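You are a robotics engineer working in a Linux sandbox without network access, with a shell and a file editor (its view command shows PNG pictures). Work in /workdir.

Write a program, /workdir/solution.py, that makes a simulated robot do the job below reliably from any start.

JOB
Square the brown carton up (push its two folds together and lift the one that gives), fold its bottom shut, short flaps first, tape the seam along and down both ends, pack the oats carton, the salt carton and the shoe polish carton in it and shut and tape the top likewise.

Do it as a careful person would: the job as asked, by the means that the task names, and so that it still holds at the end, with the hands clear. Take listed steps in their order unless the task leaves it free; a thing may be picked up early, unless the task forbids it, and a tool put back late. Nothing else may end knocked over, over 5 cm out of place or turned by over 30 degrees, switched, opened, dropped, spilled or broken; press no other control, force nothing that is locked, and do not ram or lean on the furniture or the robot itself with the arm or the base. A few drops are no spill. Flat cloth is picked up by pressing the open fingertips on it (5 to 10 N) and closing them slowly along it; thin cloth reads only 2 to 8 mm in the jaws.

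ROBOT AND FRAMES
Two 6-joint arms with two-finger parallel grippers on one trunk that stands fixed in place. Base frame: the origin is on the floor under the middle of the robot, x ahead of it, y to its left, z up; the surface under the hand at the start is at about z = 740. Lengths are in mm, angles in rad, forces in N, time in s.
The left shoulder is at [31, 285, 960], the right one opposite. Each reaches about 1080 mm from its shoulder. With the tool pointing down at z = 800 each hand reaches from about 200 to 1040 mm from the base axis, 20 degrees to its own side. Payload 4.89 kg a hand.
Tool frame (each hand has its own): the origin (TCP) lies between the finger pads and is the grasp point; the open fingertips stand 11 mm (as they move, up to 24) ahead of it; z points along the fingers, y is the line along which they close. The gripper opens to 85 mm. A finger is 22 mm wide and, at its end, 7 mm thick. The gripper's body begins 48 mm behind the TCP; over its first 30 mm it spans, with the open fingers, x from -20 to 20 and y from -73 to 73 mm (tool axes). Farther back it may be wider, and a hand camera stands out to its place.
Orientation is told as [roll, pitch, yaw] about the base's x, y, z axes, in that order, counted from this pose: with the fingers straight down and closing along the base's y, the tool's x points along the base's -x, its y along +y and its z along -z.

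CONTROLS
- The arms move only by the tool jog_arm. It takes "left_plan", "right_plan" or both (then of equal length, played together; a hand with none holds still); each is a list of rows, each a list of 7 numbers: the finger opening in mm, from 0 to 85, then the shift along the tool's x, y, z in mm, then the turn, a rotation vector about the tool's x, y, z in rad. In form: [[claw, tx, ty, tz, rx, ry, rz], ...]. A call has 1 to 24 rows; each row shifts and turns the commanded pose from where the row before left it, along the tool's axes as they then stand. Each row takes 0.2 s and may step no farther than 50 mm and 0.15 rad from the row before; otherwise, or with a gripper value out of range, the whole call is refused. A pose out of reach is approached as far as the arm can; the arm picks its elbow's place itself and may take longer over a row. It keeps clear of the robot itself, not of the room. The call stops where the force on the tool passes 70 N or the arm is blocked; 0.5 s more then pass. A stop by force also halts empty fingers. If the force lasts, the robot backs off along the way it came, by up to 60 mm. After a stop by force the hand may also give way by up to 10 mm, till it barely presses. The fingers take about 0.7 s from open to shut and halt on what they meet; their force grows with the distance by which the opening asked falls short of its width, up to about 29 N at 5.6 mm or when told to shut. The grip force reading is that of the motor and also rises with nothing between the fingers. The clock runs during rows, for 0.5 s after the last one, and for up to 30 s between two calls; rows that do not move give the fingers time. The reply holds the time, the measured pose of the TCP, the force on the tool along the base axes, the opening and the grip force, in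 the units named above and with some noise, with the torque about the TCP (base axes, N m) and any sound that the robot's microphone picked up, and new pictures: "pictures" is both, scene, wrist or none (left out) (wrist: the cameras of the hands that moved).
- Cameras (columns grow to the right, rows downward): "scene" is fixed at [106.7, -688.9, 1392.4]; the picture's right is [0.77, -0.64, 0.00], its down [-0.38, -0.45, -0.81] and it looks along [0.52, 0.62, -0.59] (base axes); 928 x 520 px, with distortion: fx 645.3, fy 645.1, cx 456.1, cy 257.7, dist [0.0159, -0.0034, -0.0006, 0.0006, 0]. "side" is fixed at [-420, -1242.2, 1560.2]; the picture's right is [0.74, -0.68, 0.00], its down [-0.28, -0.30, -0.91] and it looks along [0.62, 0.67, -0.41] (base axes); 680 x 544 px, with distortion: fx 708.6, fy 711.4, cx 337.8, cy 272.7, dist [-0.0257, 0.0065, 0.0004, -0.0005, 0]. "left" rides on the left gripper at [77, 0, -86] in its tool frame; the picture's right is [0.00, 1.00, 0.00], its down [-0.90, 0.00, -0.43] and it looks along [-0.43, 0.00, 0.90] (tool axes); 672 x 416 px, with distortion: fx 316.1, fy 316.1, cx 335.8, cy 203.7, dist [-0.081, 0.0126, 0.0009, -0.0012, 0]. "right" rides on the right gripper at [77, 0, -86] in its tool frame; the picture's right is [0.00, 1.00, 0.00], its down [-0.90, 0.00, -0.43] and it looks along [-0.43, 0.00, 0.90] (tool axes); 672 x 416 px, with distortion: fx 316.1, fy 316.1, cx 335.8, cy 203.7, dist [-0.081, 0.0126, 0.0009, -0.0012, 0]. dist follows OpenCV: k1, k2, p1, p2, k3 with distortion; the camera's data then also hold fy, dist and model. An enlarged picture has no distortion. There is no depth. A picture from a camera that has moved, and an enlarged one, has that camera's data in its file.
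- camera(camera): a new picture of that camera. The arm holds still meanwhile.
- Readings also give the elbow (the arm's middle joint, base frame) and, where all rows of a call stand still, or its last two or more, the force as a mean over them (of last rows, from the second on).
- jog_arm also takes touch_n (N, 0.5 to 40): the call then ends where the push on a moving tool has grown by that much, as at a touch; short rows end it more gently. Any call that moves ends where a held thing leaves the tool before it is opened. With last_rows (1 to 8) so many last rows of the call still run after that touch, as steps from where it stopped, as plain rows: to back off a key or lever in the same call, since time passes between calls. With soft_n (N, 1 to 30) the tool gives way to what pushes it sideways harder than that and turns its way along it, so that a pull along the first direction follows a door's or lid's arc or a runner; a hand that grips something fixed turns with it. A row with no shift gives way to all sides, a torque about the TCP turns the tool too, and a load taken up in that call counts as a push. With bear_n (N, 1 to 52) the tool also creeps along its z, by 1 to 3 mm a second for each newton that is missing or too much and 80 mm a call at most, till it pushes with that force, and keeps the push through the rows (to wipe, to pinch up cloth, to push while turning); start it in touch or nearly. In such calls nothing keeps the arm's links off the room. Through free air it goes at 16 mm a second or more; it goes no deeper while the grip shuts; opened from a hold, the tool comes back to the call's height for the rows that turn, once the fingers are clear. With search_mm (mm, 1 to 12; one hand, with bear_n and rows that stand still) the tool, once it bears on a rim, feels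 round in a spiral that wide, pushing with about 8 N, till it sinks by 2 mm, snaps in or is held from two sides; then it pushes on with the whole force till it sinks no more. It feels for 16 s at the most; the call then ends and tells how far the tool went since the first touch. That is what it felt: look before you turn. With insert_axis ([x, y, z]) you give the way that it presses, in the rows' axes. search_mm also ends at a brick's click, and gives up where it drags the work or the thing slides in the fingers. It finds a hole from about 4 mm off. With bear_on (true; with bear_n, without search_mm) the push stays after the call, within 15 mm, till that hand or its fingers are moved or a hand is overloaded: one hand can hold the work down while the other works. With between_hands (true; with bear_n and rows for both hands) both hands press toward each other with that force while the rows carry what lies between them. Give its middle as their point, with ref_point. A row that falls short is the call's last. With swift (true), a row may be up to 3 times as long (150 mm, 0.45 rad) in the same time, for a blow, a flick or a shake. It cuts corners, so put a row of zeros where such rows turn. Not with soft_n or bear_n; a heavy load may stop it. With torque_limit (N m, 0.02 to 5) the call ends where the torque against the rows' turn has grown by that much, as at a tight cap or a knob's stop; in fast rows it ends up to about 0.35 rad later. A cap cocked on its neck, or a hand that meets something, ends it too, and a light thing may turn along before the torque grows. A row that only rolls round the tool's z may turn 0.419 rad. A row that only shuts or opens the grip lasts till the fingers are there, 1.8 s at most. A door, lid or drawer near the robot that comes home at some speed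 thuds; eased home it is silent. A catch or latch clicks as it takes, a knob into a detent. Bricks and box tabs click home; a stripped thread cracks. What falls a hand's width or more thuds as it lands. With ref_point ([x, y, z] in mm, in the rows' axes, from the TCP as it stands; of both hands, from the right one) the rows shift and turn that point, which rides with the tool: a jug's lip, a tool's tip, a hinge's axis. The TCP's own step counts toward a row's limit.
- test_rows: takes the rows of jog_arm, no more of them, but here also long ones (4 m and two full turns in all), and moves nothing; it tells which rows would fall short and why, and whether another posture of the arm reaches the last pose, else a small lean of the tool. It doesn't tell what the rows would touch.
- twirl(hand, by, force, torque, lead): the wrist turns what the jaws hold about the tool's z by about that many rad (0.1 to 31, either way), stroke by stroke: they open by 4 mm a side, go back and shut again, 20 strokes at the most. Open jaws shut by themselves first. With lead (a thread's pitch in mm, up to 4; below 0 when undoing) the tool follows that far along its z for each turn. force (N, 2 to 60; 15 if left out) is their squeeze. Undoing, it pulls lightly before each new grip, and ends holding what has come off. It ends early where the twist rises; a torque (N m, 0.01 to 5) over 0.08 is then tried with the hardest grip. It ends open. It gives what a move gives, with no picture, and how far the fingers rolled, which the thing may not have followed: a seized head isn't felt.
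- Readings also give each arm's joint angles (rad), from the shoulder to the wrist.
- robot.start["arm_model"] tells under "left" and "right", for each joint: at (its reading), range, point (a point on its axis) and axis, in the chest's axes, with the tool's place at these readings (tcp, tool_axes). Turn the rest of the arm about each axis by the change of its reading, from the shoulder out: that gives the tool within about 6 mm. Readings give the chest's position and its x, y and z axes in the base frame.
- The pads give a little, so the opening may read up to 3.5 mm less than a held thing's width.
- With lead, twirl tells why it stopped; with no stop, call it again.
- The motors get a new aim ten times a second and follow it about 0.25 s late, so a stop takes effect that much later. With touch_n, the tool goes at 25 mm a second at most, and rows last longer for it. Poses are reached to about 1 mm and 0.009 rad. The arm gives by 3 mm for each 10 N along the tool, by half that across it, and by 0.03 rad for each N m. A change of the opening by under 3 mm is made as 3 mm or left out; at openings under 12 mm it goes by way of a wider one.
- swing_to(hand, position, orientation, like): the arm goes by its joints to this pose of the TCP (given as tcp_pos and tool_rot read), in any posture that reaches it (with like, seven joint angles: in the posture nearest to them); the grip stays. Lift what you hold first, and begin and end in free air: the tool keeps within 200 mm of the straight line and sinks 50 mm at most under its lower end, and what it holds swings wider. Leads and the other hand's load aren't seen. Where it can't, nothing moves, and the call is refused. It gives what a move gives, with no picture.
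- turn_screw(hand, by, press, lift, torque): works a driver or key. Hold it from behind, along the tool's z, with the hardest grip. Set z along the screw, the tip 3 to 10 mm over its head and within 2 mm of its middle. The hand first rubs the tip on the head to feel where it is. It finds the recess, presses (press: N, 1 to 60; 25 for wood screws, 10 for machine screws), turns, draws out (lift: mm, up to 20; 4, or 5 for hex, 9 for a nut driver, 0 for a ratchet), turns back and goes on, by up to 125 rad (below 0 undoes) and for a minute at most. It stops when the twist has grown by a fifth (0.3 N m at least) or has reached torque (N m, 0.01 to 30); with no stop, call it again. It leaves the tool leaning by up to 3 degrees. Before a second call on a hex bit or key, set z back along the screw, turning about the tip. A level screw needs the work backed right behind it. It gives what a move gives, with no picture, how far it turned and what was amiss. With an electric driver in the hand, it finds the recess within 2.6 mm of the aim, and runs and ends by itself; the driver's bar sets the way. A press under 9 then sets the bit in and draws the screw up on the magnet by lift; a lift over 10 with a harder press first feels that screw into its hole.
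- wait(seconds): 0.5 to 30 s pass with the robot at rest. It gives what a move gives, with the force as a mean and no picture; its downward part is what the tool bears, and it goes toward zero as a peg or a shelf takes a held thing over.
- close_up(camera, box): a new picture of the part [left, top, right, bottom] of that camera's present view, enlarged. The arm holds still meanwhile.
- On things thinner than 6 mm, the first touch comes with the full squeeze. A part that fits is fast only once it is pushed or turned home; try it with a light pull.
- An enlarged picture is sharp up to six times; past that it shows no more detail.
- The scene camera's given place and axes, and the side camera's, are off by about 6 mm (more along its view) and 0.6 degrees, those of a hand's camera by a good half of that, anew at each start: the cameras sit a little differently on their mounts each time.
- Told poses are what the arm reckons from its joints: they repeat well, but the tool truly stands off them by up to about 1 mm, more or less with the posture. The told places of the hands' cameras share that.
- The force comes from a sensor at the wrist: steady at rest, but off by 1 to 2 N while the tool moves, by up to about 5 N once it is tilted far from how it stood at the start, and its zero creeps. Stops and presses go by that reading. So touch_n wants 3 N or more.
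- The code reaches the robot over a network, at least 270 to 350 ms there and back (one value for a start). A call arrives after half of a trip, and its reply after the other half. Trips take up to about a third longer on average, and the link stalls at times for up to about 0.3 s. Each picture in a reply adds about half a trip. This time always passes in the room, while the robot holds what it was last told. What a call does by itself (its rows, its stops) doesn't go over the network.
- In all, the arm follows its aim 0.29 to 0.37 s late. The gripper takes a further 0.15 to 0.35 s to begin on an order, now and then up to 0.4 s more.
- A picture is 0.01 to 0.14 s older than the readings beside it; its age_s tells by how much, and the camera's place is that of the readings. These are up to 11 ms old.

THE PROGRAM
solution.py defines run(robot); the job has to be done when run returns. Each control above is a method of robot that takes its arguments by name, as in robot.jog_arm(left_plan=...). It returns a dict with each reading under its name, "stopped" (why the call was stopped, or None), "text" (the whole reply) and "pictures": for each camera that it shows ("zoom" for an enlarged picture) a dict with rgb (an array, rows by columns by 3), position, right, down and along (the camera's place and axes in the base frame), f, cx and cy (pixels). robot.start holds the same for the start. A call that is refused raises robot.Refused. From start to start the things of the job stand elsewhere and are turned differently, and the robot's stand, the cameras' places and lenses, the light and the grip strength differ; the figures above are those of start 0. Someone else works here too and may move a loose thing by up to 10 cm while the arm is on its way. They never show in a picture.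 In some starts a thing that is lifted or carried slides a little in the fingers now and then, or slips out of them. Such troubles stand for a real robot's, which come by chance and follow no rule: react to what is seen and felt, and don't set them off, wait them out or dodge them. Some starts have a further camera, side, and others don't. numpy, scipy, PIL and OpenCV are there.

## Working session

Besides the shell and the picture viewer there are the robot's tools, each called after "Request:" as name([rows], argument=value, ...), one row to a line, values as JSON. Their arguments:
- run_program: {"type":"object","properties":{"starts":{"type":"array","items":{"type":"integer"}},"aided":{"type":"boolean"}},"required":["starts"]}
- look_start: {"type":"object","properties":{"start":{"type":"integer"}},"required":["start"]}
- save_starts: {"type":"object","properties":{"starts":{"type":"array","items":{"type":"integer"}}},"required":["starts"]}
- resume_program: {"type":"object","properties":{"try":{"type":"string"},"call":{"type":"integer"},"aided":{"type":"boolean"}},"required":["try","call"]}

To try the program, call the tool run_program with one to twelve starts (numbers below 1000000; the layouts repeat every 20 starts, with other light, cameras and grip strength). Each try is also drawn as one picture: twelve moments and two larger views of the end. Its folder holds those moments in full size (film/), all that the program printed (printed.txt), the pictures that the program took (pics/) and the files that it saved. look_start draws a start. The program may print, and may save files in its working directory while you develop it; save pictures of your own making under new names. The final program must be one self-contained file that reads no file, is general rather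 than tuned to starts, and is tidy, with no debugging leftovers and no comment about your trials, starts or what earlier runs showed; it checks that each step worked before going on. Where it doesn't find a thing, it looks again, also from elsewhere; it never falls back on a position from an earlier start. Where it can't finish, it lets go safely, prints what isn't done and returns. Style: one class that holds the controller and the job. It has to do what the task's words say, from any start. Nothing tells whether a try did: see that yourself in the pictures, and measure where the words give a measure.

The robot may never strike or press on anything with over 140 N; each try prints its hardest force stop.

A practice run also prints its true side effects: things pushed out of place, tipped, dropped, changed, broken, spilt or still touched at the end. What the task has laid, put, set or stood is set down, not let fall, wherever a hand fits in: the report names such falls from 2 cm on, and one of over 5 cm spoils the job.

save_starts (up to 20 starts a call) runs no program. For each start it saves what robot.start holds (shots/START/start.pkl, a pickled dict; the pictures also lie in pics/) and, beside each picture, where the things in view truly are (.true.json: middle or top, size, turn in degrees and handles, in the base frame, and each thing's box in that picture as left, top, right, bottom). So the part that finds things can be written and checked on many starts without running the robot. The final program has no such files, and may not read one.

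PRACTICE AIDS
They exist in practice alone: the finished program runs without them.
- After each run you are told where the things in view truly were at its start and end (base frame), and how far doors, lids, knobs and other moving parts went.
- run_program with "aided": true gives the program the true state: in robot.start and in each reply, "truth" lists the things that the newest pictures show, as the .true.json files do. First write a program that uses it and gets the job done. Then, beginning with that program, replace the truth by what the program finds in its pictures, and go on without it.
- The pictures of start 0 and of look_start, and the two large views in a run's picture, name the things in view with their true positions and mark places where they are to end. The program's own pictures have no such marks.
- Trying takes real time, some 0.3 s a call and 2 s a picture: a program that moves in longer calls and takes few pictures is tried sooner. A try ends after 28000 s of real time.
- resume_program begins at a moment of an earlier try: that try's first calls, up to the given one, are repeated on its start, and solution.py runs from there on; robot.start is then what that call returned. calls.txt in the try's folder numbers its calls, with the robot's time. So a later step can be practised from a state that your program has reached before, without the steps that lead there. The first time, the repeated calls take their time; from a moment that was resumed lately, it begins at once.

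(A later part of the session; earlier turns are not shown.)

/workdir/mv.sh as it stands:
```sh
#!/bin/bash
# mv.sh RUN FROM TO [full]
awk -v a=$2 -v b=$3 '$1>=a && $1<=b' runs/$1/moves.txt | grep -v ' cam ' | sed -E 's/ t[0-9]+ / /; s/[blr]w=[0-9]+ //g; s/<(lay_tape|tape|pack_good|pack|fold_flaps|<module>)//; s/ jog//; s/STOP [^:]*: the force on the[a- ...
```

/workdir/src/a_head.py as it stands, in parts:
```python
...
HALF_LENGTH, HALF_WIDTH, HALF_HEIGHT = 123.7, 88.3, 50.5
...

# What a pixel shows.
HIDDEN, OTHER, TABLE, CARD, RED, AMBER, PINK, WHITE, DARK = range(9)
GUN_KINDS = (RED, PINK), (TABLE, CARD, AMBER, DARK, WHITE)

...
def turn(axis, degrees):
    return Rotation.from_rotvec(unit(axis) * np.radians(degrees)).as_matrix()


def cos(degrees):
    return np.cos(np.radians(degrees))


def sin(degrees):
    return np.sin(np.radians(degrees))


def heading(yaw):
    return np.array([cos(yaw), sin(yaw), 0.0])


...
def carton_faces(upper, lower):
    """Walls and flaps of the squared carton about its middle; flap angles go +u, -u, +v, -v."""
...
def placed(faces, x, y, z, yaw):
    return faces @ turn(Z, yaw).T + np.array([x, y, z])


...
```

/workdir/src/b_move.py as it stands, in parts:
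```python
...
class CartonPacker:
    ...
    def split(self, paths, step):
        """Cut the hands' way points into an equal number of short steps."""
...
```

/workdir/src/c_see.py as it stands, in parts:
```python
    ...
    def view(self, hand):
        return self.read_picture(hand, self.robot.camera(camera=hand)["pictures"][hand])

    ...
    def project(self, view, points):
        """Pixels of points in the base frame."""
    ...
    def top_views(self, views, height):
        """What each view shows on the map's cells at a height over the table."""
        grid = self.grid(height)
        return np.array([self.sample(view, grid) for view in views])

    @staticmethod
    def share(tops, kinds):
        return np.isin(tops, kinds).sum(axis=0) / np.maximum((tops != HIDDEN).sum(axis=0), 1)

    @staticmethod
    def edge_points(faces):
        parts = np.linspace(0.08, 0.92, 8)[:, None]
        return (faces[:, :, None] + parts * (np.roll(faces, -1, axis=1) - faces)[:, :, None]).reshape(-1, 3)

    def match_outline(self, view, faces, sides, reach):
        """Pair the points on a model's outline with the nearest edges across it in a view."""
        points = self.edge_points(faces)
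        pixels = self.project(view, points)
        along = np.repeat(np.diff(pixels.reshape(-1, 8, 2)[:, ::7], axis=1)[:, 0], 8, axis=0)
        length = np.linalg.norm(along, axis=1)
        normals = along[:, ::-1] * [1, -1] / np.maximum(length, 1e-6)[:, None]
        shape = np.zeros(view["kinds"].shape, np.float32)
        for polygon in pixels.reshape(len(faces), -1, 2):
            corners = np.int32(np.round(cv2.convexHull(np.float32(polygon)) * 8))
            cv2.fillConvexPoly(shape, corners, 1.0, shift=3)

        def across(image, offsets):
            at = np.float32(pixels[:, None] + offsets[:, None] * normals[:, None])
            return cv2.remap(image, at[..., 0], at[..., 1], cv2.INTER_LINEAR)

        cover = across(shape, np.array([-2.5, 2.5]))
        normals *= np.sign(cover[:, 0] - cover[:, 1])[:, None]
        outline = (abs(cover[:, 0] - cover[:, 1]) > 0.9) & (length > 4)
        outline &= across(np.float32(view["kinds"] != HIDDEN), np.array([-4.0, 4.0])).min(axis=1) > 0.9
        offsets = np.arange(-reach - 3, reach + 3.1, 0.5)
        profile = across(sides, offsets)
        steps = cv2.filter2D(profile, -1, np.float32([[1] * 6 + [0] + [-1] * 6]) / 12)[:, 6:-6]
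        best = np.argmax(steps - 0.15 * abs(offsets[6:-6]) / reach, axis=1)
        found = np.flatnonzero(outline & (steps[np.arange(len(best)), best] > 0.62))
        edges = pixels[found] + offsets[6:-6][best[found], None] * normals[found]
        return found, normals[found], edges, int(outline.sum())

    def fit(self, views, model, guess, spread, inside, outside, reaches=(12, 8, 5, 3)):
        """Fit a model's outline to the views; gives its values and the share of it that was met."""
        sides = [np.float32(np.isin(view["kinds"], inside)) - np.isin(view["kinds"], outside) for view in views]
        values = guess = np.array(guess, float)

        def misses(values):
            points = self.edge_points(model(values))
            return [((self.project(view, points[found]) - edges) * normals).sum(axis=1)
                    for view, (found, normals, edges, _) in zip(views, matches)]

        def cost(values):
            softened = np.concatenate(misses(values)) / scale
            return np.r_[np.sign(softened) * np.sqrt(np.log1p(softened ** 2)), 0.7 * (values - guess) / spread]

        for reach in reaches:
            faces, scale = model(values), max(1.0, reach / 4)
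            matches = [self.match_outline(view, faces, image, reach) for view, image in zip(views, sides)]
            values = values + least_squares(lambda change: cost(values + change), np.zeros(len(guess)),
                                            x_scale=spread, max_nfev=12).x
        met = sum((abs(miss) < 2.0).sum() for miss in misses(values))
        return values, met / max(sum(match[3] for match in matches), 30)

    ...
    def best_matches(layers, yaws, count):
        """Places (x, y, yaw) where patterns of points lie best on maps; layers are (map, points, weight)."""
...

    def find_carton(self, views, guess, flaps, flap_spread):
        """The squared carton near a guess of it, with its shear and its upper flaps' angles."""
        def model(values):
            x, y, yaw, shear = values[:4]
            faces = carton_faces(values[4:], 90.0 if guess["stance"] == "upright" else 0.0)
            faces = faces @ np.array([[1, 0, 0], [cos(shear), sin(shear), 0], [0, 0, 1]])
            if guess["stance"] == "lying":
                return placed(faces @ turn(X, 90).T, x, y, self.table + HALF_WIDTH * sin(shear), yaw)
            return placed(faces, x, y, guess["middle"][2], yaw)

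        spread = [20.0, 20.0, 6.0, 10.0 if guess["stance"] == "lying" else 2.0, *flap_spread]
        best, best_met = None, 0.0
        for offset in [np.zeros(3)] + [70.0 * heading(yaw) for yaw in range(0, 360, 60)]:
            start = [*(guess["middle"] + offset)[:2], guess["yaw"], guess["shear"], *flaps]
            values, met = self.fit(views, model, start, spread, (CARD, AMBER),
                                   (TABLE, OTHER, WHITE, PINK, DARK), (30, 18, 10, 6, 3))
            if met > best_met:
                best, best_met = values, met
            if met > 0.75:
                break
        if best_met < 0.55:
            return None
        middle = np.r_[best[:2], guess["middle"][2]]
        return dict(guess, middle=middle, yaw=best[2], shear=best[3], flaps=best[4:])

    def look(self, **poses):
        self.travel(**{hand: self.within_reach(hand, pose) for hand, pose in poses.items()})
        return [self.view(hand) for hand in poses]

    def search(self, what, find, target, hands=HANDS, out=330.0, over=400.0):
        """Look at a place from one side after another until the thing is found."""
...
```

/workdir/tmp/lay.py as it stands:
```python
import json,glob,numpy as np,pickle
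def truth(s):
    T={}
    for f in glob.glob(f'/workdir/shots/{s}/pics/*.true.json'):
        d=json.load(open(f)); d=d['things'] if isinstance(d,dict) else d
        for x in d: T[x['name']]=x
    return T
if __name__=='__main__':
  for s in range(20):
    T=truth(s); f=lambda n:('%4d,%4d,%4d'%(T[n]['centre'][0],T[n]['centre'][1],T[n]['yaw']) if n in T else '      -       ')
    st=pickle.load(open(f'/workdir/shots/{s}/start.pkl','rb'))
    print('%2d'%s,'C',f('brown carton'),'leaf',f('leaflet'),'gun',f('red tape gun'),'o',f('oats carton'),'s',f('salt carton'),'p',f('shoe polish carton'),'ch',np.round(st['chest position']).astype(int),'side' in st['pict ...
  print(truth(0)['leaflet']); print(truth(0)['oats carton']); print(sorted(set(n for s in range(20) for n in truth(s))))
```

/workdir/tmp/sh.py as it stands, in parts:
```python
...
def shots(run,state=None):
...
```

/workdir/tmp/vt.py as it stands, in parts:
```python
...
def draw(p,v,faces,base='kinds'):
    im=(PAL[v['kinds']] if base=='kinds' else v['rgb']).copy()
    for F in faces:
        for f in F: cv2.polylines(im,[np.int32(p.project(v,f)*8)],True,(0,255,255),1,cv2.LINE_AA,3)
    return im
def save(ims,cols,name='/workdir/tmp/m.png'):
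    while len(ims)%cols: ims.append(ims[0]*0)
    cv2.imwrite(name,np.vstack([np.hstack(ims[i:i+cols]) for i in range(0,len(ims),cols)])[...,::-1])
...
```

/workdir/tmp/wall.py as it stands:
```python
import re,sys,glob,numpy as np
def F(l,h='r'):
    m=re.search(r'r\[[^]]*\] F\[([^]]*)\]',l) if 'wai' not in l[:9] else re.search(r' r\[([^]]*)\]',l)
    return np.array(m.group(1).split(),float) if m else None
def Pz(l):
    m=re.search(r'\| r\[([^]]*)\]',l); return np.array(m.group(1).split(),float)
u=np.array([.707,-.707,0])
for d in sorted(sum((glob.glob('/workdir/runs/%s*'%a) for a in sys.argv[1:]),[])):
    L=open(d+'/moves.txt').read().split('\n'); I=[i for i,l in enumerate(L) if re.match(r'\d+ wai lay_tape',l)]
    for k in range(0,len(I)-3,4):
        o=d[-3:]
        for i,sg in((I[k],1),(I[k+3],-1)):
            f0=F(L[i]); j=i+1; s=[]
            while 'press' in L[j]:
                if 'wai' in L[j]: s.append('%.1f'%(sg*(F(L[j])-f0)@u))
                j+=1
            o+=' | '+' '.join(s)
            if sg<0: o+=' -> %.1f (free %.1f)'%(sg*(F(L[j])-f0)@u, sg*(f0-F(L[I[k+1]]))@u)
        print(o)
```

```bash
cd /workdir; ./mv.sh 079_start148 262 290 full; grep ' see ' runs/079_start148/moves.txt | sed -n '8,30p' | cut -c1-200
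```

```text
262 travel<look | l[424 -87 1156] F[-0.8 0. 0.6] g85/0 | r[425 -404 1156] F[0.1 -0.6 0. ] g85/0 c[579. -246. 793.] y-45.0 lb=90 lt=49 rt=50 
264 see upright [581.8 -244.9 792.5] y-45.0 sh89 [63.5 41.4 0.9 -0.1] met 0.84 | c[579. -246. 793.] y-45.0 bb=90 fb=90 lb=90 lt=49 rb=90 rt=50 
265 travel<fold_far_flap | l[507 -169 916] F[-0.7 0.8 0.9] g0/33 | r[575 -302 919] F[0.5 0. 1.2] g85/0 c[579. -246. 793.] y-45.0 bb=90 fb=90 lb=90 lt=49 rb=90 rt=50 
266 fold_far_flap<attempt | l[508 -171 886] F[-1.8 1.2 2.6] g0/32 | r[573 -299 888] F[0.8 -0.4 1.2] g85/0 c[579. -246. 793.] y-45.0 bb=90 fb=90 lb=90 lt=52 rb=90 rt=51 
267 fold_far_flap<attempt | l[514 -177 865] F[-3.1 2.4 6.6] g0/32 c[579. -246. 793.] y-45.0 bb=90 fb=90 lb=90 lt=92 rb=90 rt=51 
268 fold_far_flap<attempt | r[550 -277 848] F[1.6 -2.2 3.8] g85/1 c[579. -246.5 792. ] y-45.0 bb=90 fb=90 lb=90 lt=93 rb=90 rt=93 
269 fold_far_flap<attempt | l[487 -150 943] F[-0.9 0.4 1.5] g0/34 c[579. -246.5 792. ] y-45.0 bb=90 fb=90 lb=90 lt=92 rb=90 rt=93 
270 travel<fold_long_flap | l[615 -141 965] F[-0.4 -0.6 0. ] g0/33 c[579. -246.5 792. ] y-45.0 bb=90 fb=90 lb=90 lt=92 rb=90 rt=93 
271 fold_long_flap<fold_far_flap | l[567 -189 920] F[-0.3 -0.9 5.8] g0/32 c[579. -246. 792.] y-45.0 bb=90 fb=90 ft=51 lb=90 lt=92 rb=90 rt=93 
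272 fold_long_flap<fold_far_flap | l[561 -194 873] F[-0.8 -1.3 4.6] g0/32 c[579. -246. 792.] y-45.0 bb=90 fb=90 ft=88 lb=90 lt=92 rb=90 rt=93 
273 fold_far_flap<attempt | r[507 -319 977] F[0.2 0. 0. ] g85/0 c[578.5 -247. 792. ] y-45.0 bb=90 fb=90 ft=88 lb=90 lt=90 rb=90 rt=90 
274 release_long_flap<fold_far_flap | l[511 -32 1000] F[0.2 -1.3 -0.4] g0/34 c[578. -247. 792.] y-45.0 bb=90 fb=90 ft=44 lb=90 lt=87 rb=90 rt=87 
275 travel<look | l[423 -86 1157] F[-0.6 0.4 0.9] g85/0 | r[424 -403 1156] F[0.1 -0.2 -0.2] g85/0 c[578. -247. 792.] y-45.0 bb=90 ft=44 lb=90 lt=87 rt=87 
277 see upright [581. -246.6 792.5] y-44.8 sh89 [82.9 83.2 13.5 -0.9] met 0.77 | c[578. -247. 792.] y-45.0 bb=90 fb=90 ft=44 lb=90 lt=87 rb=90 rt=87 
278 stand_down<attempt | l[423 -86 1157] F[-0.4 0.6 0.9] g85/0 c[578. -247. 792.] y-45.0 bb=90 ft=44 lb=90 lt=87 rt=87 
279 stand_down<attempt | r[424 -403 1156] F[0.5 0. 0.2] g85/0 c[578. -247. 792.] y-45.0 bb=90 ft=44 lb=90 lt=87 rt=87 
280 travel<look | l[423 -89 1156] F[-1. 0.7 0.9] g85/0 | r[422 -405 1156] F[0.1 -0.3 -0.5] g85/0 c[578. -247. 792.] y-45.0 ft=44 lb=90 lt=87 rt=87 
282 see upright [581. -246.3 792.5] y-44.7 sh89 [90.6 94.6 14.4 -1.2] met 0.76 | c[578. -247. 792.] y-45.0 bb=90 fb=90 ft=44 lb=90 lt=87 rb=90 rt=87 
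283 travel<fold_far_flap | l[505 -172 916] F[-1.5 1.4 1.6] g0/31 | r[576 -303 920] F[0.1 -0.1 0.9] g85/0 c[578. -247. 792.] y-45.0 bb=90 fb=90 ft=44 lb=90 lt=87 rb=90 rt=
284 fold_far_flap<attempt | l[507 -173 889] F[-3.8 0.3 6.3] g0/30 | r[571 -301 888] F[0.5 -0.3 1.1] g85/0 c[578.5 -247. 792. ] y-45.0 bb=90 fb=90 ft=45 lb=90 lt=87 rb=90 
285 fold_far_flap<attempt | l[513 -179 866] F[-6.6 3.6 11.6] g0/32 c[590.5 -245.5 792. ] y-49.0 bb=90 fb=90 ft=64 lb=90 lt=90 rb=90 rt=88 @oats[541 -183 767 29 0] @salt[6
286 fold_far_flap<attempt | r[550 -279 849] F[1. -1.7 4.2] g85/0 c[590.5 -245.5 792. ] y-49.0 bb=90 fb=90 ft=64 lb=90 lt=92 rb=90 rt=92 
287 fold_far_flap<attempt | l[485 -152 942] F[-1.7 0.9 2. ] g0/31 c[590.5 -245.5 792. ] y-49.0 bb=90 fb=90 ft=47 lb=90 lt=92 rb=90 rt=92 
288 travel<fold_long_flap | l[601 -156 962] F[0.5 -0.4 -0.1] g0/31 c[590.5 -245.5 792. ] y-49.0 bb=90 fb=90 ft=47 lb=90 lt=92 rb=90 rt=92 
289 fold_long_flap<fold_far_flap | l[561 -195 900] F[-0.6 -0.2 0.8] g0/32 c[590.5 -245.5 792. ] y-49.0 bb=90 fb=90 ft=47 lb=90 lt=92 rb=90 rt=92 
290 fold_long_flap<fold_far_flap | l[559 -197 873] F[-5.2 -3.8 4.9] g0/32 c[597. -239. 792.] y-53.0 bb=90 fb=90 ft=68 lb=90 lt=92 rb=90 rt=92 @oats[552 -173 767 25 0] @sa
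167 see upright [ 584.2 -247.9  792.5] y-44.3 sh89 [ 1.2 -1.1  1.8  0.2] met 0.89 | c[ 581. -249.  793.] y-45.0 t90 bb=90 bw=90 fb=90 lb=90 lw=90 rb=90 rw=90 
169 see upright [ 582.7 -246.4  792.5] y-45.5 sh90 [-0.1  0.1  4.  -4.2] met 0.95 | c[ 581. -249.  793.] y-45.0 t90 bb=90 bw=90 fb=90 lb=90 lw=90 rb=90 rw=90 
200 see upright [ 582.  -243.5  792.5] y-45.9 sh90 [ 0.3 -0.1  4.1 -4.4] met 0.95 | c[ 579.  -246.5  793. ] y-45.0 t90 bb=90 bw=90 fb=90 lb=90 lw=90 rb=90 rw=90 
231 see upright [ 581.4 -243.8  792.5] y-45.4 sh90 [ 0.6 -0.1  3.  -4.5] met 0.94 | c[ 579.  -246.5  793. ] y-45.0 t90 bb=90 bw=90 fb=90 lb=90 lw=90 rb=90 rw=90 
258 see upright [ 582.3 -244.8  792.5] y-44.5 sh89 [ 1.3 -1.1  0.6  0.2] met 0.89 | c[ 579.  -246.5  793. ] y-45.0 t90 bb=90 bw=90 fb=90 lb=90 lw=90 rb=90 rw=90 
264 see upright [ 581.8 -244.9  792.5] y-45.0 sh89 [63.5 41.4  0.9 -0.1] met 0.84 | c[ 579. -246.  793.] y-45.0 t90 bb=90 bw=90 fb=90 lb=90 lt=49 lw=90 rb=90 rt=50 rw=90 
277 see upright [ 581.  -246.6  792.5] y-44.8 sh89 [82.9 83.2 13.5 -0.9] met 0.77 | c[ 578. -247.  792.] y-45.0 t90 bb=90 bw=90 fb=90 ft=44 lb=90 lt=87 lw=90 rb=90 rt=87 rw=90 
282 see upright [ 581.  -246.3  792.5] y-44.7 sh89 [90.6 94.6 14.4 -1.2] met 0.76 | c[ 578. -247.  792.] y-45.0 t90 bb=90 bw=90 fb=90 ft=44 lb=90 lt=87 lw=90 rb=90 rt=87 rw=90 
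295 see upright [ 600.5 -238.   792.5] y-54.5 sh89 [83.  81.5 39.3 -4.1] met 0.77 | c[ 597.5 -239.   792. ] y-55.0 t90 bb=90 bt=-3 bw=90 fb=90 ft=38 lb=90 lt=86 lw=90 rb=90 rt=86 rw=90 
302 see upright [ 602.9 -236.3  792.5] y-55.9 sh89 [83.1 79.3 38.7 44.1] met 0.75 | c[ 601.5 -236.5  792. ] y-56.0 t90 bb=90 bt=41 bw=90 fb=90 ft=38 lb=90 lt=86 lw=90 rb=90 rt=87 rw=90 
304 see upright [ 602.8 -237.2  792.5] y-55.8 sh90 [83.1 77.5 47.1 43.2] met 0.79 | c[ 601.5 -236.5  792. ] y-56.0 t90 bb=90 bt=41 bw=90 fb=90 ft=38 lb=90 lt=86 lw=90 rb=90 rt=87 rw=90 
```

```bash
cd /workdir; for r in runs/079_start14*; do python tmp/wall.py $(basename $r); done 2>&1 | cut -c1-200; grep -h 'see flat' runs/079_start14*/moves.txt | cut -c1-120
```

```text
140 | -0.2 5.4 6.6 | 0.2 8.3 4.6 7.7 4.5 8.9 4.4 7.7 4.5 8.5 -> -0.3 (free 1.2)
140 | -0.6 5.2 7.4 | 3.4 6.9 -> 5.9 (free 1.2)
141 | -0.1 5.8 | 6.8 -> 7.5 (free -0.6)
141 | 0.8 4.7 5.6 | 7.0 -> 8.8 (free -1.3)
142 | 0.6 3.7 6.2 | 10.2 4.5 7.2 -> 1.3 (free 1.0)
143 | 0.1 4.3 7.1 | 0.7 4.6 6.0 -> 7.5 (free -1.7)
143 | -0.5 5.4 6.3 | 0.6 5.2 7.1 -> 8.5 (free -1.3)
144 | -0.6 6.1 | 6.4 -> 6.9 (free -0.6)
144 | -0.6 4.3 6.6 | 6.9 -> 7.4 (free 0.2)
145 | -0.1 4.2 5.9 | 3.1 6.4 -> 6.8 (free -0.1)
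145 | -0.3 5.4 6.8 | 4.9 7.1 -> 8.5 (free 0.4)
146 | 0.4 3.2 6.6 | 6.4 -> 4.7 (free -2.5)
146 | 0.4 3.6 5.0 6.5 | 6.9 -> 3.3 (free -2.3)
147 | -0.3 5.5 5.7 | 6.2 -> 5.6 (free -1.1)
147 | -0.1 4.9 5.9 | 6.8 -> 7.9 (free -1.4)
148 | 1.7 5.3 6.1 | 6.1 -> 7.8 (free 0.2)
148 | -0.2 6.0 | 4.9 7.0 -> 6.6 (free -0.1)
149 | 2.7 4.5 6.4 | 5.2 7.2 -> 6.9 (free -0.9)
149 | 0.8 5.5 6.7 | 7.0 -> 7.0 (free -0.8)
12 see flat None [ 564.8 -223.4  -82.6] met 0.41
17 see flat [ 639.9 -295.3  -80.4] [ 665.8 -266.8  -80.9] met 0.97
20 see flat None [ 639.9 -295.3  -80.4] met 0.36
12 see flat None [ 594.2 -119.6 -103.2] met 0.43
16 see flat [ 580.9 -161.2  -57.4] [ 574.2 -236.3  -57.5] met 0.98
19 see flat None [ 580.9 -161.2  -57.4] met 0.47
16 see flat [ 710.3 -153.5  -91.4] [ 692.3 -200.9  -91.9] met 0.99
19 see flat None [ 710.3 -153.5  -91.4] met 0.25
12 see flat None [ 673.2 -183.8 -108.2] met 0.55
12 see flat None [ 646.5 -315.9  -89.9] met 0.40
12 see flat None [ 647.5 -166.1  -89.9] met 0.33
12 see flat None [ 561.1 -204.6 -101.8] met 0.41
12 see flat None [ 589.9 -172.1  -87.8] met 0.36
```

```bash
cd /workdir; cat tmp/sh.py
```

```text
"""offline: load shots.pkl of a run + a state pickle"""
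import sys; sys.path[:0]=['/workdir/tmp']
from vt import *
def shots(run,state=None):
    D=pickle.load(open(f'/workdir/runs/{run}/shots.pkl','rb'))
    st=pickle.load(open('/workdir/shots/0/start.pkl','rb'))
    p=CartonPacker(Fake(st))
    if state: p.__dict__.update(pickle.load(open('/workdir/runs/'+state,'rb')))
    V={}
    for h,pic,rd,tr,n in D:
        p.reading=rd; v=p.read_picture(h,pic); v['rgb']=pic['rgb']; v['reading']=rd
        if isinstance(tr,dict): tr=tr['things']
        v['truth']={x['name']:x for x in tr or []}; V[n]=v
    return p,V
```

```bash
cd /workdir; cat tmp/vt.py; ls runs/079_start148/*.pkl; cat > tmp/f148.py <<'E'
from sh import *
p,V=shots('079_start148','079_start148/state258.pkl')
print(sorted(V)[-14:])
vs=[V[276],V[277]]
g=dict(p.carton); 
ims=[]
for fl,sp in (((80,80,46,0),(8,8,12,6)),((85,85,44,0),(3,3,3,3)),((85,85,0,0),(3,3,3,3))):
    c=p.find_carton(vs,g,fl,sp); print(fl,c and c['flaps'])
def model(c,fl): return placed(carton_faces(fl,90.),c['middle'][0],c['middle'][1],c['middle'][2],c['yaw'])
for v in vs:
    im=cv2.cvtColor(v['rgb'],cv2.COLOR_RGB2BGR).copy(); im=cv2.resize(im,None,fx=2,fy=2)
    for fl,col in (((87,87,44,0),(0,255,0)),((83,83,13.5,0),(0,0,255))):
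        for f in model(c,fl): cv2.polylines(im,[np.int32(p.project(v,f)*2)],True,col,1)
    ims.append(im[50:650,350:1000])
cv2.imwrite('tmp/m.png',np.hstack(ims))
E
cd tmp; python f148.py 2>&1 | tail; cd ..; ls tmp/m.png tmp/tmp 2>&1
```

```text
import sys,pickle,time,glob; sys.path[:0]=['/workdir','/workdir/tmp']
import numpy as np, cv2
exec(''.join(open(f).read() for f in sorted(glob.glob('/workdir/src/*.py'))))
from lay import truth
np.set_printoptions(precision=1,suppress=True,linewidth=200)
PAL=np.uint8([[60,0,60],[128,128,128],[0,150,0],[150,90,30],[255,0,0],[255,200,0],[255,120,220],[255,255,255],[0,0,0]])
class Fake:
    def __init__(s,st): s.start=st
def load(f):
    D=pickle.load(open(f,'rb')); p=CartonPacker(Fake(pickle.load(open('/workdir/shots/0/start.pkl','rb')))); V=[]
    for h,pic,rd,tr in D: p.reading=rd; v=p.read_picture(h,pic); v['rgb']=pic['rgb']; v['truth']=tr; V.append(v)
    return p,V
def draw(p,v,faces,base='kinds'):
    im=(PAL[v['kinds']] if base=='kinds' else v['rgb']).copy()
    for F in faces:
        for f in F: cv2.polylines(im,[np.int32(p.project(v,f)*8)],True,(0,255,255),1,cv2.LINE_AA,3)
    return im
def save(ims,cols,name='/workdir/tmp/m.png'):
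    while len(ims)%cols: ims.append(ims[0]*0)
    cv2.imwrite(name,np.vstack([np.hstack(ims[i:i+cols]) for i in range(0,len(ims),cols)])[...,::-1])
def report(p,V,T):
    o=''
    t=T['brown carton']; f=p.find_flat(V); o+='flat %s '%(f if f is None else f-np.r_[np.array(t['centre'][:2])+85*heading(t['yaw'])[:2],t['yaw']])
    for n in GOODS:
        t=T[n+' carton']; g=p.find_good(V,n); o+='%s %s '%(n[:4],g if g is None else np.r_[g[:2]-t['centre'][:2],wrap(g[2]-t['yaw'],0,180)])
    g=p.find_gun(V); t=T.get('red tape gun'); o+='gun %s'%(g-np.r_[t['handles'][0][:2],t['yaw']] if t and g is not None else g)
    return o
if __name__=='__main__':
  for s in (1,3,4,6):
    p,V=load(f'/workdir/runs/026_start{s}/survey.pkl'); T=truth(s); t0=time.time()
    print(s,report(p,V,T)); f=p.find_flat(V,True); print('  mounts',p.mount['left']*[1,1,1,10,10,10],p.mount['right']*[1,1,1,10,10,10]); print(' ',report(p,V,T),'%.1fs'%(time.time()-t0))
    if s==4:
        g=p.find_gun(V); F=[placed(flat_faces(),f[0],f[1],740,f[2]),placed(gun_faces(),g[0],g[1],769,g[2])]
        save([draw(p,v,F) for v in V],3)
runs/079_start148/shots.pkl
runs/079_start148/state141.pkl
runs/079_start148/state167.pkl
runs/079_start148/state258.pkl
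runs/079_start148/state28.pkl
runs/079_start148/state302.pkl
runs/079_start148/state373.pkl
runs/079_start148/state44.pkl
runs/079_start148/state70.pkl
runs/079_start148/state9.pkl
[277, 281, 282, 294, 295, 301, 302, 304, 313, 318, 322, 361, 372, 373]
(80, 80, 46, 0) [83.2 83.2 13.4 -1. ]
(85, 85, 44, 0) [85.  85.  44.9 -1. ]
(85, 85, 0, 0) [85.4 85.4 13.3 -1. ]
ls: cannot access 'tmp/tmp': No such file or directory
tmp/m.png
```

```bash
cd /workdir; cat > tmp/f148.py <<'E'
from sh import *
p,V=shots('079_start148','079_start148/state258.pkl')
vs=[V[276],V[277]]
c=p.find_carton(vs,p.carton,(85,85,44,0),(3,3,3,3))
def model(c,fl): return placed(carton_faces(fl,90.),c['middle'][0],c['middle'][1],c['middle'][2],c['yaw'])
ims=[]
for v in vs:
    for base in ('rgb','kinds'):
        im=draw(p,v,[model(c,(87,87,44,0))] if base=='kinds' else [],base)
        ims.append(cv2.resize(im[20:300,190:490],None,fx=1.6,fy=1.6,interpolation=cv2.INTER_CUBIC))
save(ims,2)
E
cd tmp; python f148.py
```

```text
(no output)
```

View /workdir/tmp/m.png

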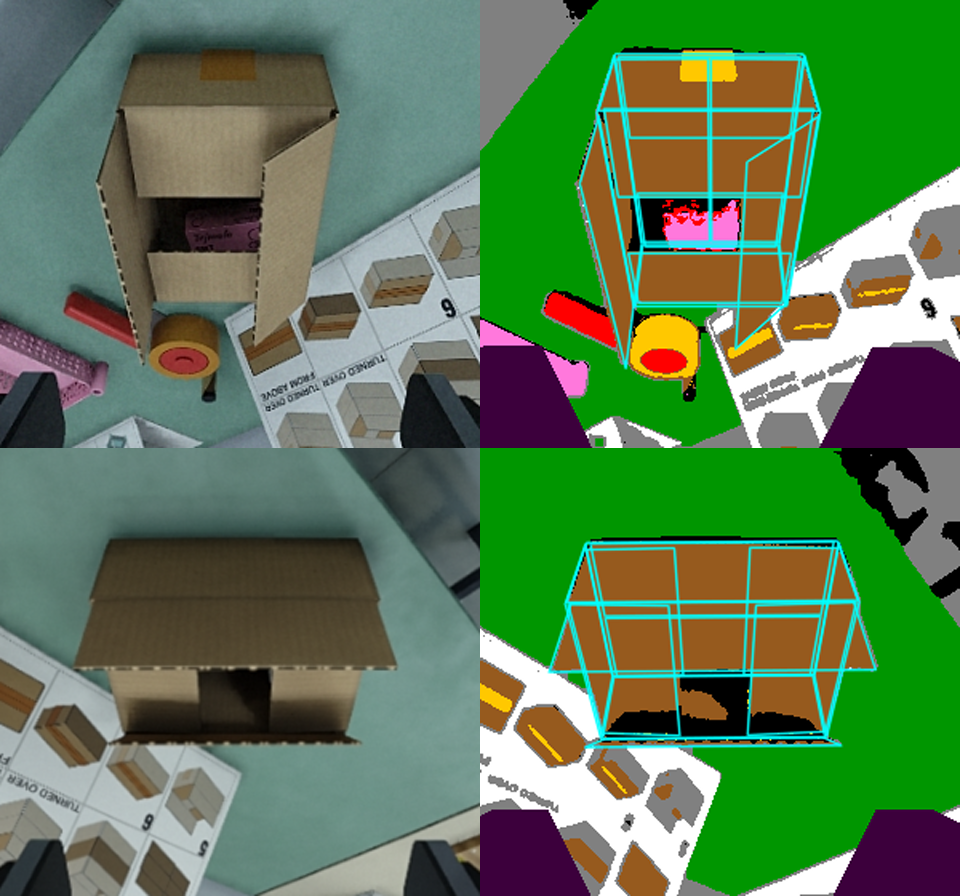

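```bash
cd /workdir; cp -r src bak/src_080; python - <<'E'
import re
f='src/c_see.py'; s=open(f).read()
old=s[s.index('    def find_carton(self'):s.index('    def look(self')]
new='''    def guess_carton(self, views, faces, yaw):
        """The likeliest places of a model of the carton, whose edges must show as card at every height."""
        points = self.edge_points(faces) * [0.95, 0.95, 1.0]
        heights = 45.0 * np.rint((points[:, 2] - self.table) / 45.0)
        layers = [(self.share(self.top_views(views, height), (CARD, AMBER)), points[heights == height], 1.0)
                  for height in np.unique(heights)]
        return self.best_matches(layers, yaw + np.arange(-80.0, 81.0, 10.0), 3)

    def find_carton(self, views, guess, flaps, flap_spread):
        """The squared carton, sought first where it is guessed to be, with its shear and its upper flaps' angles."""
        def model(values):
            x, y, yaw, shear = values[:4]
            faces = carton_faces(values[4:], 90.0 if guess["stance"] == "upright" else 0.0)
            faces = faces @ np.array([[1, 0, 0], [cos(shear), sin(shear), 0], [0, 0, 1]])
            if guess["stance"] == "lying":
                return placed(faces @ turn(X, 90).T, x, y, self.table + HALF_WIDTH * sin(shear), yaw)
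            return placed(faces, x, y, guess["middle"][2], yaw)

        def fits(start):
            for reaches in ((30, 18, 10, 6, 3), (6, 3)):
                values, met = self.fit(views, model, [*start, *flaps], spread, (CARD, AMBER),
                                       (TABLE, OTHER, WHITE, PINK, DARK), reaches)
                start = values[:4]
                yield met, *values

        spread = [20.0, 20.0, 6.0, 10.0 if guess["stance"] == "lying" else 2.0, *flap_spread]
        best = max(fits([*guess["middle"][:2], guess["yaw"], guess["shear"]]))
        if best[0] < 0.7:
            for place in self.guess_carton(views, model(np.r_[0.0, 0.0, 0.0, guess["shear"], flaps]), guess["yaw"]):
                best = max(best, *fits([*place, guess["shear"]]))
        met, x, y, yaw, shear, *angles = best
        if met < 0.55:
            return None
        return dict(guess, middle=np.array([x, y, guess["middle"][2]]), yaw=yaw, shear=shear, flaps=np.array(angles))

'''
s=s.replace(old,new); open(f,'w').write(s)
E
cat > tmp/fc.py <<'E'
"""replay every see_carton of runs offline; optional guess offset"""
from sh import *
import re
def cases(run):
    L=open(f'/workdir/runs/{run}/moves.txt').read().split('\n'); prev=''
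    for i,l in enumerate(L):
        m=re.match(r'(\d+) see (upright|lying|bottom up) \[([^\]]*)\] y(\S+) sh(\S+) \[([^\]]*)\] met (\S+) \| (.*)',l)
        if not m: continue
        n=int(m[1]); cams=[]; j=i-1
        while ' cam ' in L[j]: cams.append(int(L[j].split()[0])); j-=1
        while 'travel<look' in L[j] or ' cam ' in L[j]: j-=1
        before=L[j]; t=re.search(r'c\[([^\]]*)\] y(\S+)',m[8])
        if not t: continue
        yield n,sorted(cams),m[2],np.array(m[3].split(),float),float(m[4]),float(m[5]),np.array(m[6].split(),float),np.array(t[1].split(),float),float(t[2]),before,m[8]
if __name__=='__main__':
  off=float(sys.argv[1]); rng=np.random.default_rng(1)
  for run in sys.argv[2:]:
    st=sorted(glob.glob(f'/workdir/runs/{run}/state*.pkl'),key=lambda f:int(re.findall(r'\d+',f)[-1]))[1]
    p,V=shots(run,st.split('runs/')[1]); o=run[-3:]+' '; t0=time.time(); k=0
    for n,cams,stance,mid,yaw,sh,fl,tc,ty,before,tr in cases(run):
        a=lambda key:float((re.findall(key+r'=(\S+)',tr)+[0])[0])
        tb='t' if stance=='upright' else 'b'
        if 'crease' in before: exp,sp,chk=(55,55,0,0),(15,15,6,6),None
        elif 'release_long_flap<fold_far' in before: exp,sp,chk=(80,80,46,0),(8,8,12,6),2
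        elif 'release_long_flap<fold_near' in before: exp,sp,chk=(80,80,46,46),(8,8,12,12),3
        elif abs(fl).max()<12: exp,sp,chk=(0,)*4,(6,)*4,None
        else: exp,sp,chk=fl,(8,)*4,None
        g=dict(stance=stance,middle=mid+off*heading(rng.uniform(0,360)),yaw=yaw+off*rng.uniform(-.3,.3),shear=sh if stance=='lying' else 90.)
        c=p.find_carton([V[i] for i in cams],g,exp,sp); k+=1
        if c is None: o+='[%d None %d views] '%(n,len(cams)); continue
        d=np.linalg.norm(c['middle']-mid)
        if d>3 or abs(c['yaw']-yaw)>1.5: o+='[%d d%.0f y%.0f true-d %.0f/%.0f] '%(n,d,c['yaw']-yaw,np.linalg.norm(c['middle'][:2]-tc[:2]),np.linalg.norm(mid[:2]-tc[:2]))
        if chk: o+='%.0f(%.0f) '%(c['flaps'][chk],fl[chk])
        elif 'crease' in before: o+='s%.0f(%.0f) '%(min(c['flaps'][:2]),min(fl[:2]))
    print(o,'%d in %.0fs'%(k,time.time()-t0),flush=True)
E
cd tmp; python fc.py 0 079_start14{0,1,2,3,4} & python fc.py 0 079_start14{5,6,7,8,9}; wait
```

```text
140 s52(52) 45(46) 44(44)  10 in 3s
145 s47(47) 46(46) 45(44) s41(41) 46(45) 44(45)  15 in 4s
146 s51(51) 46(53) 45(44) s44(41) 45(46) 44(44)  15 in 4s
141 s54(54) 46(46) 50(49) s46(46) 45(45) 44(44)  15 in 6s
142 s44(44) 47(47) 42(42)  9 in 3s
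147 s44(45) 45(45) 43(43) s44(45) 47(46) 43(43)  15 in 5s
143 s47(46) 45(45) 40(42) s45(45) 52(52) 43(44)  15 in 8s
148 s41(41) 46(46) 48(48) s41(41) 45(14) 39(39) 44(44)  17 in 9s
144 s46(46) 45(45) 43(43) s41(41) 46(46) 45(45)  15 in 4s
149 s44(44) 46(46) 44(44) s41(41) 45(45) 47(47)  15 in 5s
```

```bash
cd /workdir/tmp; cat > fc2.py <<'E'
from fc import *
for run in sys.argv[1:]:
    st=sorted(glob.glob(f'/workdir/runs/{run}/state*.pkl'),key=lambda f:int(re.findall(r'\d+',f)[-1]))[1]
    p,V=shots(run,st.split('runs/')[1]); o=run[-3:]+' '; last=None
    for n,cams,stance,mid,yaw,sh,fl,tc,ty,before,tr in cases(run):
        g=dict(stance=stance,middle=mid,yaw=yaw,shear=90.); vs=[V[i] for i in cams]
        if 'crease' in before:
            c=p.find_carton(vs,g,(80,80,46,0),(8,8,12,6)); o+='far%s '%(c and round(c['flaps'][2]))
            c=p.find_carton(last,g,(55,55,0,0),(15,15,6,6)); o+='short%s '%(c and c['flaps'][:2].round())
        elif 'release_long_flap<fold_far' in before: c=p.find_carton(vs,g,(80,80,46,46),(8,8,12,12)); o+='near%s '%(c and round(c['flaps'][3]))
        last=vs
    print(o,flush=True)
E
(python fc2.py 079_start14{0,1,2,3,4,5,6,7,8,9}) & (python fc.py 140 079_start14{0,1,3,5,8} | sed -E 's/s?[0-9]+\([0-9]+\) //g'); wait
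```

```text
140 far2 short[55. 55.] near-1 
141 far80 short[55. 55.] near48 far83 short[55. 55.] near-1 
142 far50 short[47. 55.] near25 
143 far2 short[55. 55.] near1 far2 short[55. 55.] near-1 
144 far86 short[55. 55.] near50 far2 short[55. 55.] near1 
145 far89 short[55. 55.] near44 far2 short[51. 55.] near26 
146 far86 short[62. 55.] near16 far90 short[55. 55.] near0 
147 far50 short[55. 55.] near90 far1 short[55. 55.] near90 
148 far78 short[55. 55.] near40 far80 short[68. 55.] near91 near7 
149 far40 short[44. 55.] near34 far2 short[54. 55.] near44 
140  10 in 42s
141 [36 None 2 views]  15 in 57s
143  15 in 56s
145  15 in 57s
148 [28 None 2 views]  17 in 63s
```

```bash
cd /workdir; python - <<'E'
f='src/c_see.py'; s=open(f).read()
old=s[s.index('        def fits(start):'):s.index('        met, x, y, yaw, shear, *angles = best')]
new='''        def overlap(values):
            covered = sum(np.vdot(self.silhouette(view, model(values)), image) for view, image in zip(views, card))
            return covered - 2.0 * abs(values[4:] - flaps).sum()

        def fit_from(x, y, yaw):
            values, _ = self.fit(views, model, [x, y, yaw, guess["shear"], *flaps], spread, *CARTON_KINDS, (30, 18, 10))
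            for flap in np.eye(8)[4:]:
                values = max((values + (angle - values) * flap for angle in range(-10, 91, 5)), key=overlap)
            values, met = self.fit(views, model, values, spread, *CARTON_KINDS, (10, 6, 3))
            return met, *values

        card = [self.sides(view, *CARTON_KINDS) for view in views]
        spread = [20.0, 20.0, 6.0, 10.0 if guess["stance"] == "lying" else 2.0, *flap_spread]
        best = fit_from(*guess["middle"][:2], guess["yaw"])
        if best[0] < 0.7:
            faces = model(np.r_[0.0, 0.0, 0.0, guess["shear"], flaps])
            best = max(best, *(fit_from(*place) for place in self.guess_carton(views, faces, guess["yaw"])))
'''
s=s.replace(old,new)
s=s.replace('''        shape = np.zeros(view["kinds"].shape, np.float32)
        for polygon in pixels.reshape(len(faces), -1, 2):
            corners = np.int32(np.round(cv2.convexHull(np.float32(polygon)) * 8))
            cv2.fillConvexPoly(shape, corners, 1.0, shift=3)

''','''
''')
s=s.replace('''        cover = across(shape, np.array([-2.5, 2.5]))''','''        cover = across(self.silhouette(view, faces), np.array([-2.5, 2.5]))''')
s=s.replace('''    def match_outline(self''','''    @staticmethod
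    def sides(view, inside, outside):
        return np.float32(np.isin(view["kinds"], inside)) - np.isin(view["kinds"], outside)

    def silhouette(self, view, faces):
        shape = np.zeros(view["kinds"].shape, np.float32)
        for polygon in self.project(view, self.edge_points(faces)).reshape(len(faces), -1, 2):
            cv2.fillConvexPoly(shape, np.int32(np.round(cv2.convexHull(np.float32(polygon)) * 8)), 1.0, shift=3)
        return shape

    def match_outline(self''')
s=s.replace('''        sides = [np.float32(np.isin(view["kinds"], inside)) - np.isin(view["kinds"], outside) for view in views]
''','''        sides = [self.sides(view, inside, outside) for view in views]
''')
open(f,'w').write(s)
f='src/a_head.py'; s=open(f).read()
s=s.replace('''# What a pixel shows.
''','''# What a pixel shows, and the kinds that lie inside and outside a thing's outline.
''').replace('''GUN_KINDS = (RED''','''CARTON_KINDS = (CARD, AMBER), (TABLE, OTHER, WHITE, PINK, DARK)
GUN_KINDS = (RED''')
open(f,'w').write(s)
E
cd tmp; export OMP_NUM_THREADS=1 OPENBLAS_NUM_THREADS=1; (python fc2.py 079_start14{0,1,2,3,4,5,6,7,8,9} > a.txt) & (python fc.py 0 079_start14{0,1,2,3,4,5,6,7,8,9} > b.txt); wait; cat a.txt b.txt
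```

```text
140 far2 short[1. 1.] near-1 
141 far1 short[1. 0.] near-1 far0 short[ 1. -0.] near-1 
142 far2 short[1. 0.] near-2 
143 far2 short[1. 1.] near-1 far2 short[1. 1.] near-1 
144 far1 short[1. 0.] near-1 far2 short[ 1. -0.] near0 
145 far1 short[ 1. -0.] near0 far2 short[ 1. -1.] near0 
146 far1 short[1. 1.] near-1 far0 short[1. 0.] near0 
147 far0 short[0. 0.] near-1 far1 short[ 1. -0.] near-1 
148 far1 short[1. 0.] near-1 far1 short[ 1. -1.] near-1 near-3 
149 far1 short[1. 0.] near-1 far1 short[ 1. -1.] near0 
140 s50(52) 45(46) 44(44)  10 in 3s
141 s55(54) 46(46) 49(49) s46(46) 45(45) 44(44)  15 in 5s
142 s44(44) 47(47) 42(42)  9 in 3s
143 s45(46) 44(45) 40(42) s45(45) 52(52) 44(44)  15 in 12s
144 s47(46) 45(45) 43(43) s41(41) 46(46) 45(45)  15 in 5s
145 s47(47) 46(46) 44(44) s41(41) 45(45) 45(45)  15 in 4s
146 s51(51) 46(53) 44(44) s41(41) 45(46) 45(44)  15 in 5s
147 s45(45) 45(45) 43(43) s46(45) 47(46) 43(43)  15 in 4s
148 s41(41) 46(46) 48(48) s21(41) 69(14) 74(39) 45(44)  17 in 13s
149 s44(44) 46(46) 44(44) s41(41) 45(45) 47(47)  15 in 4s
```

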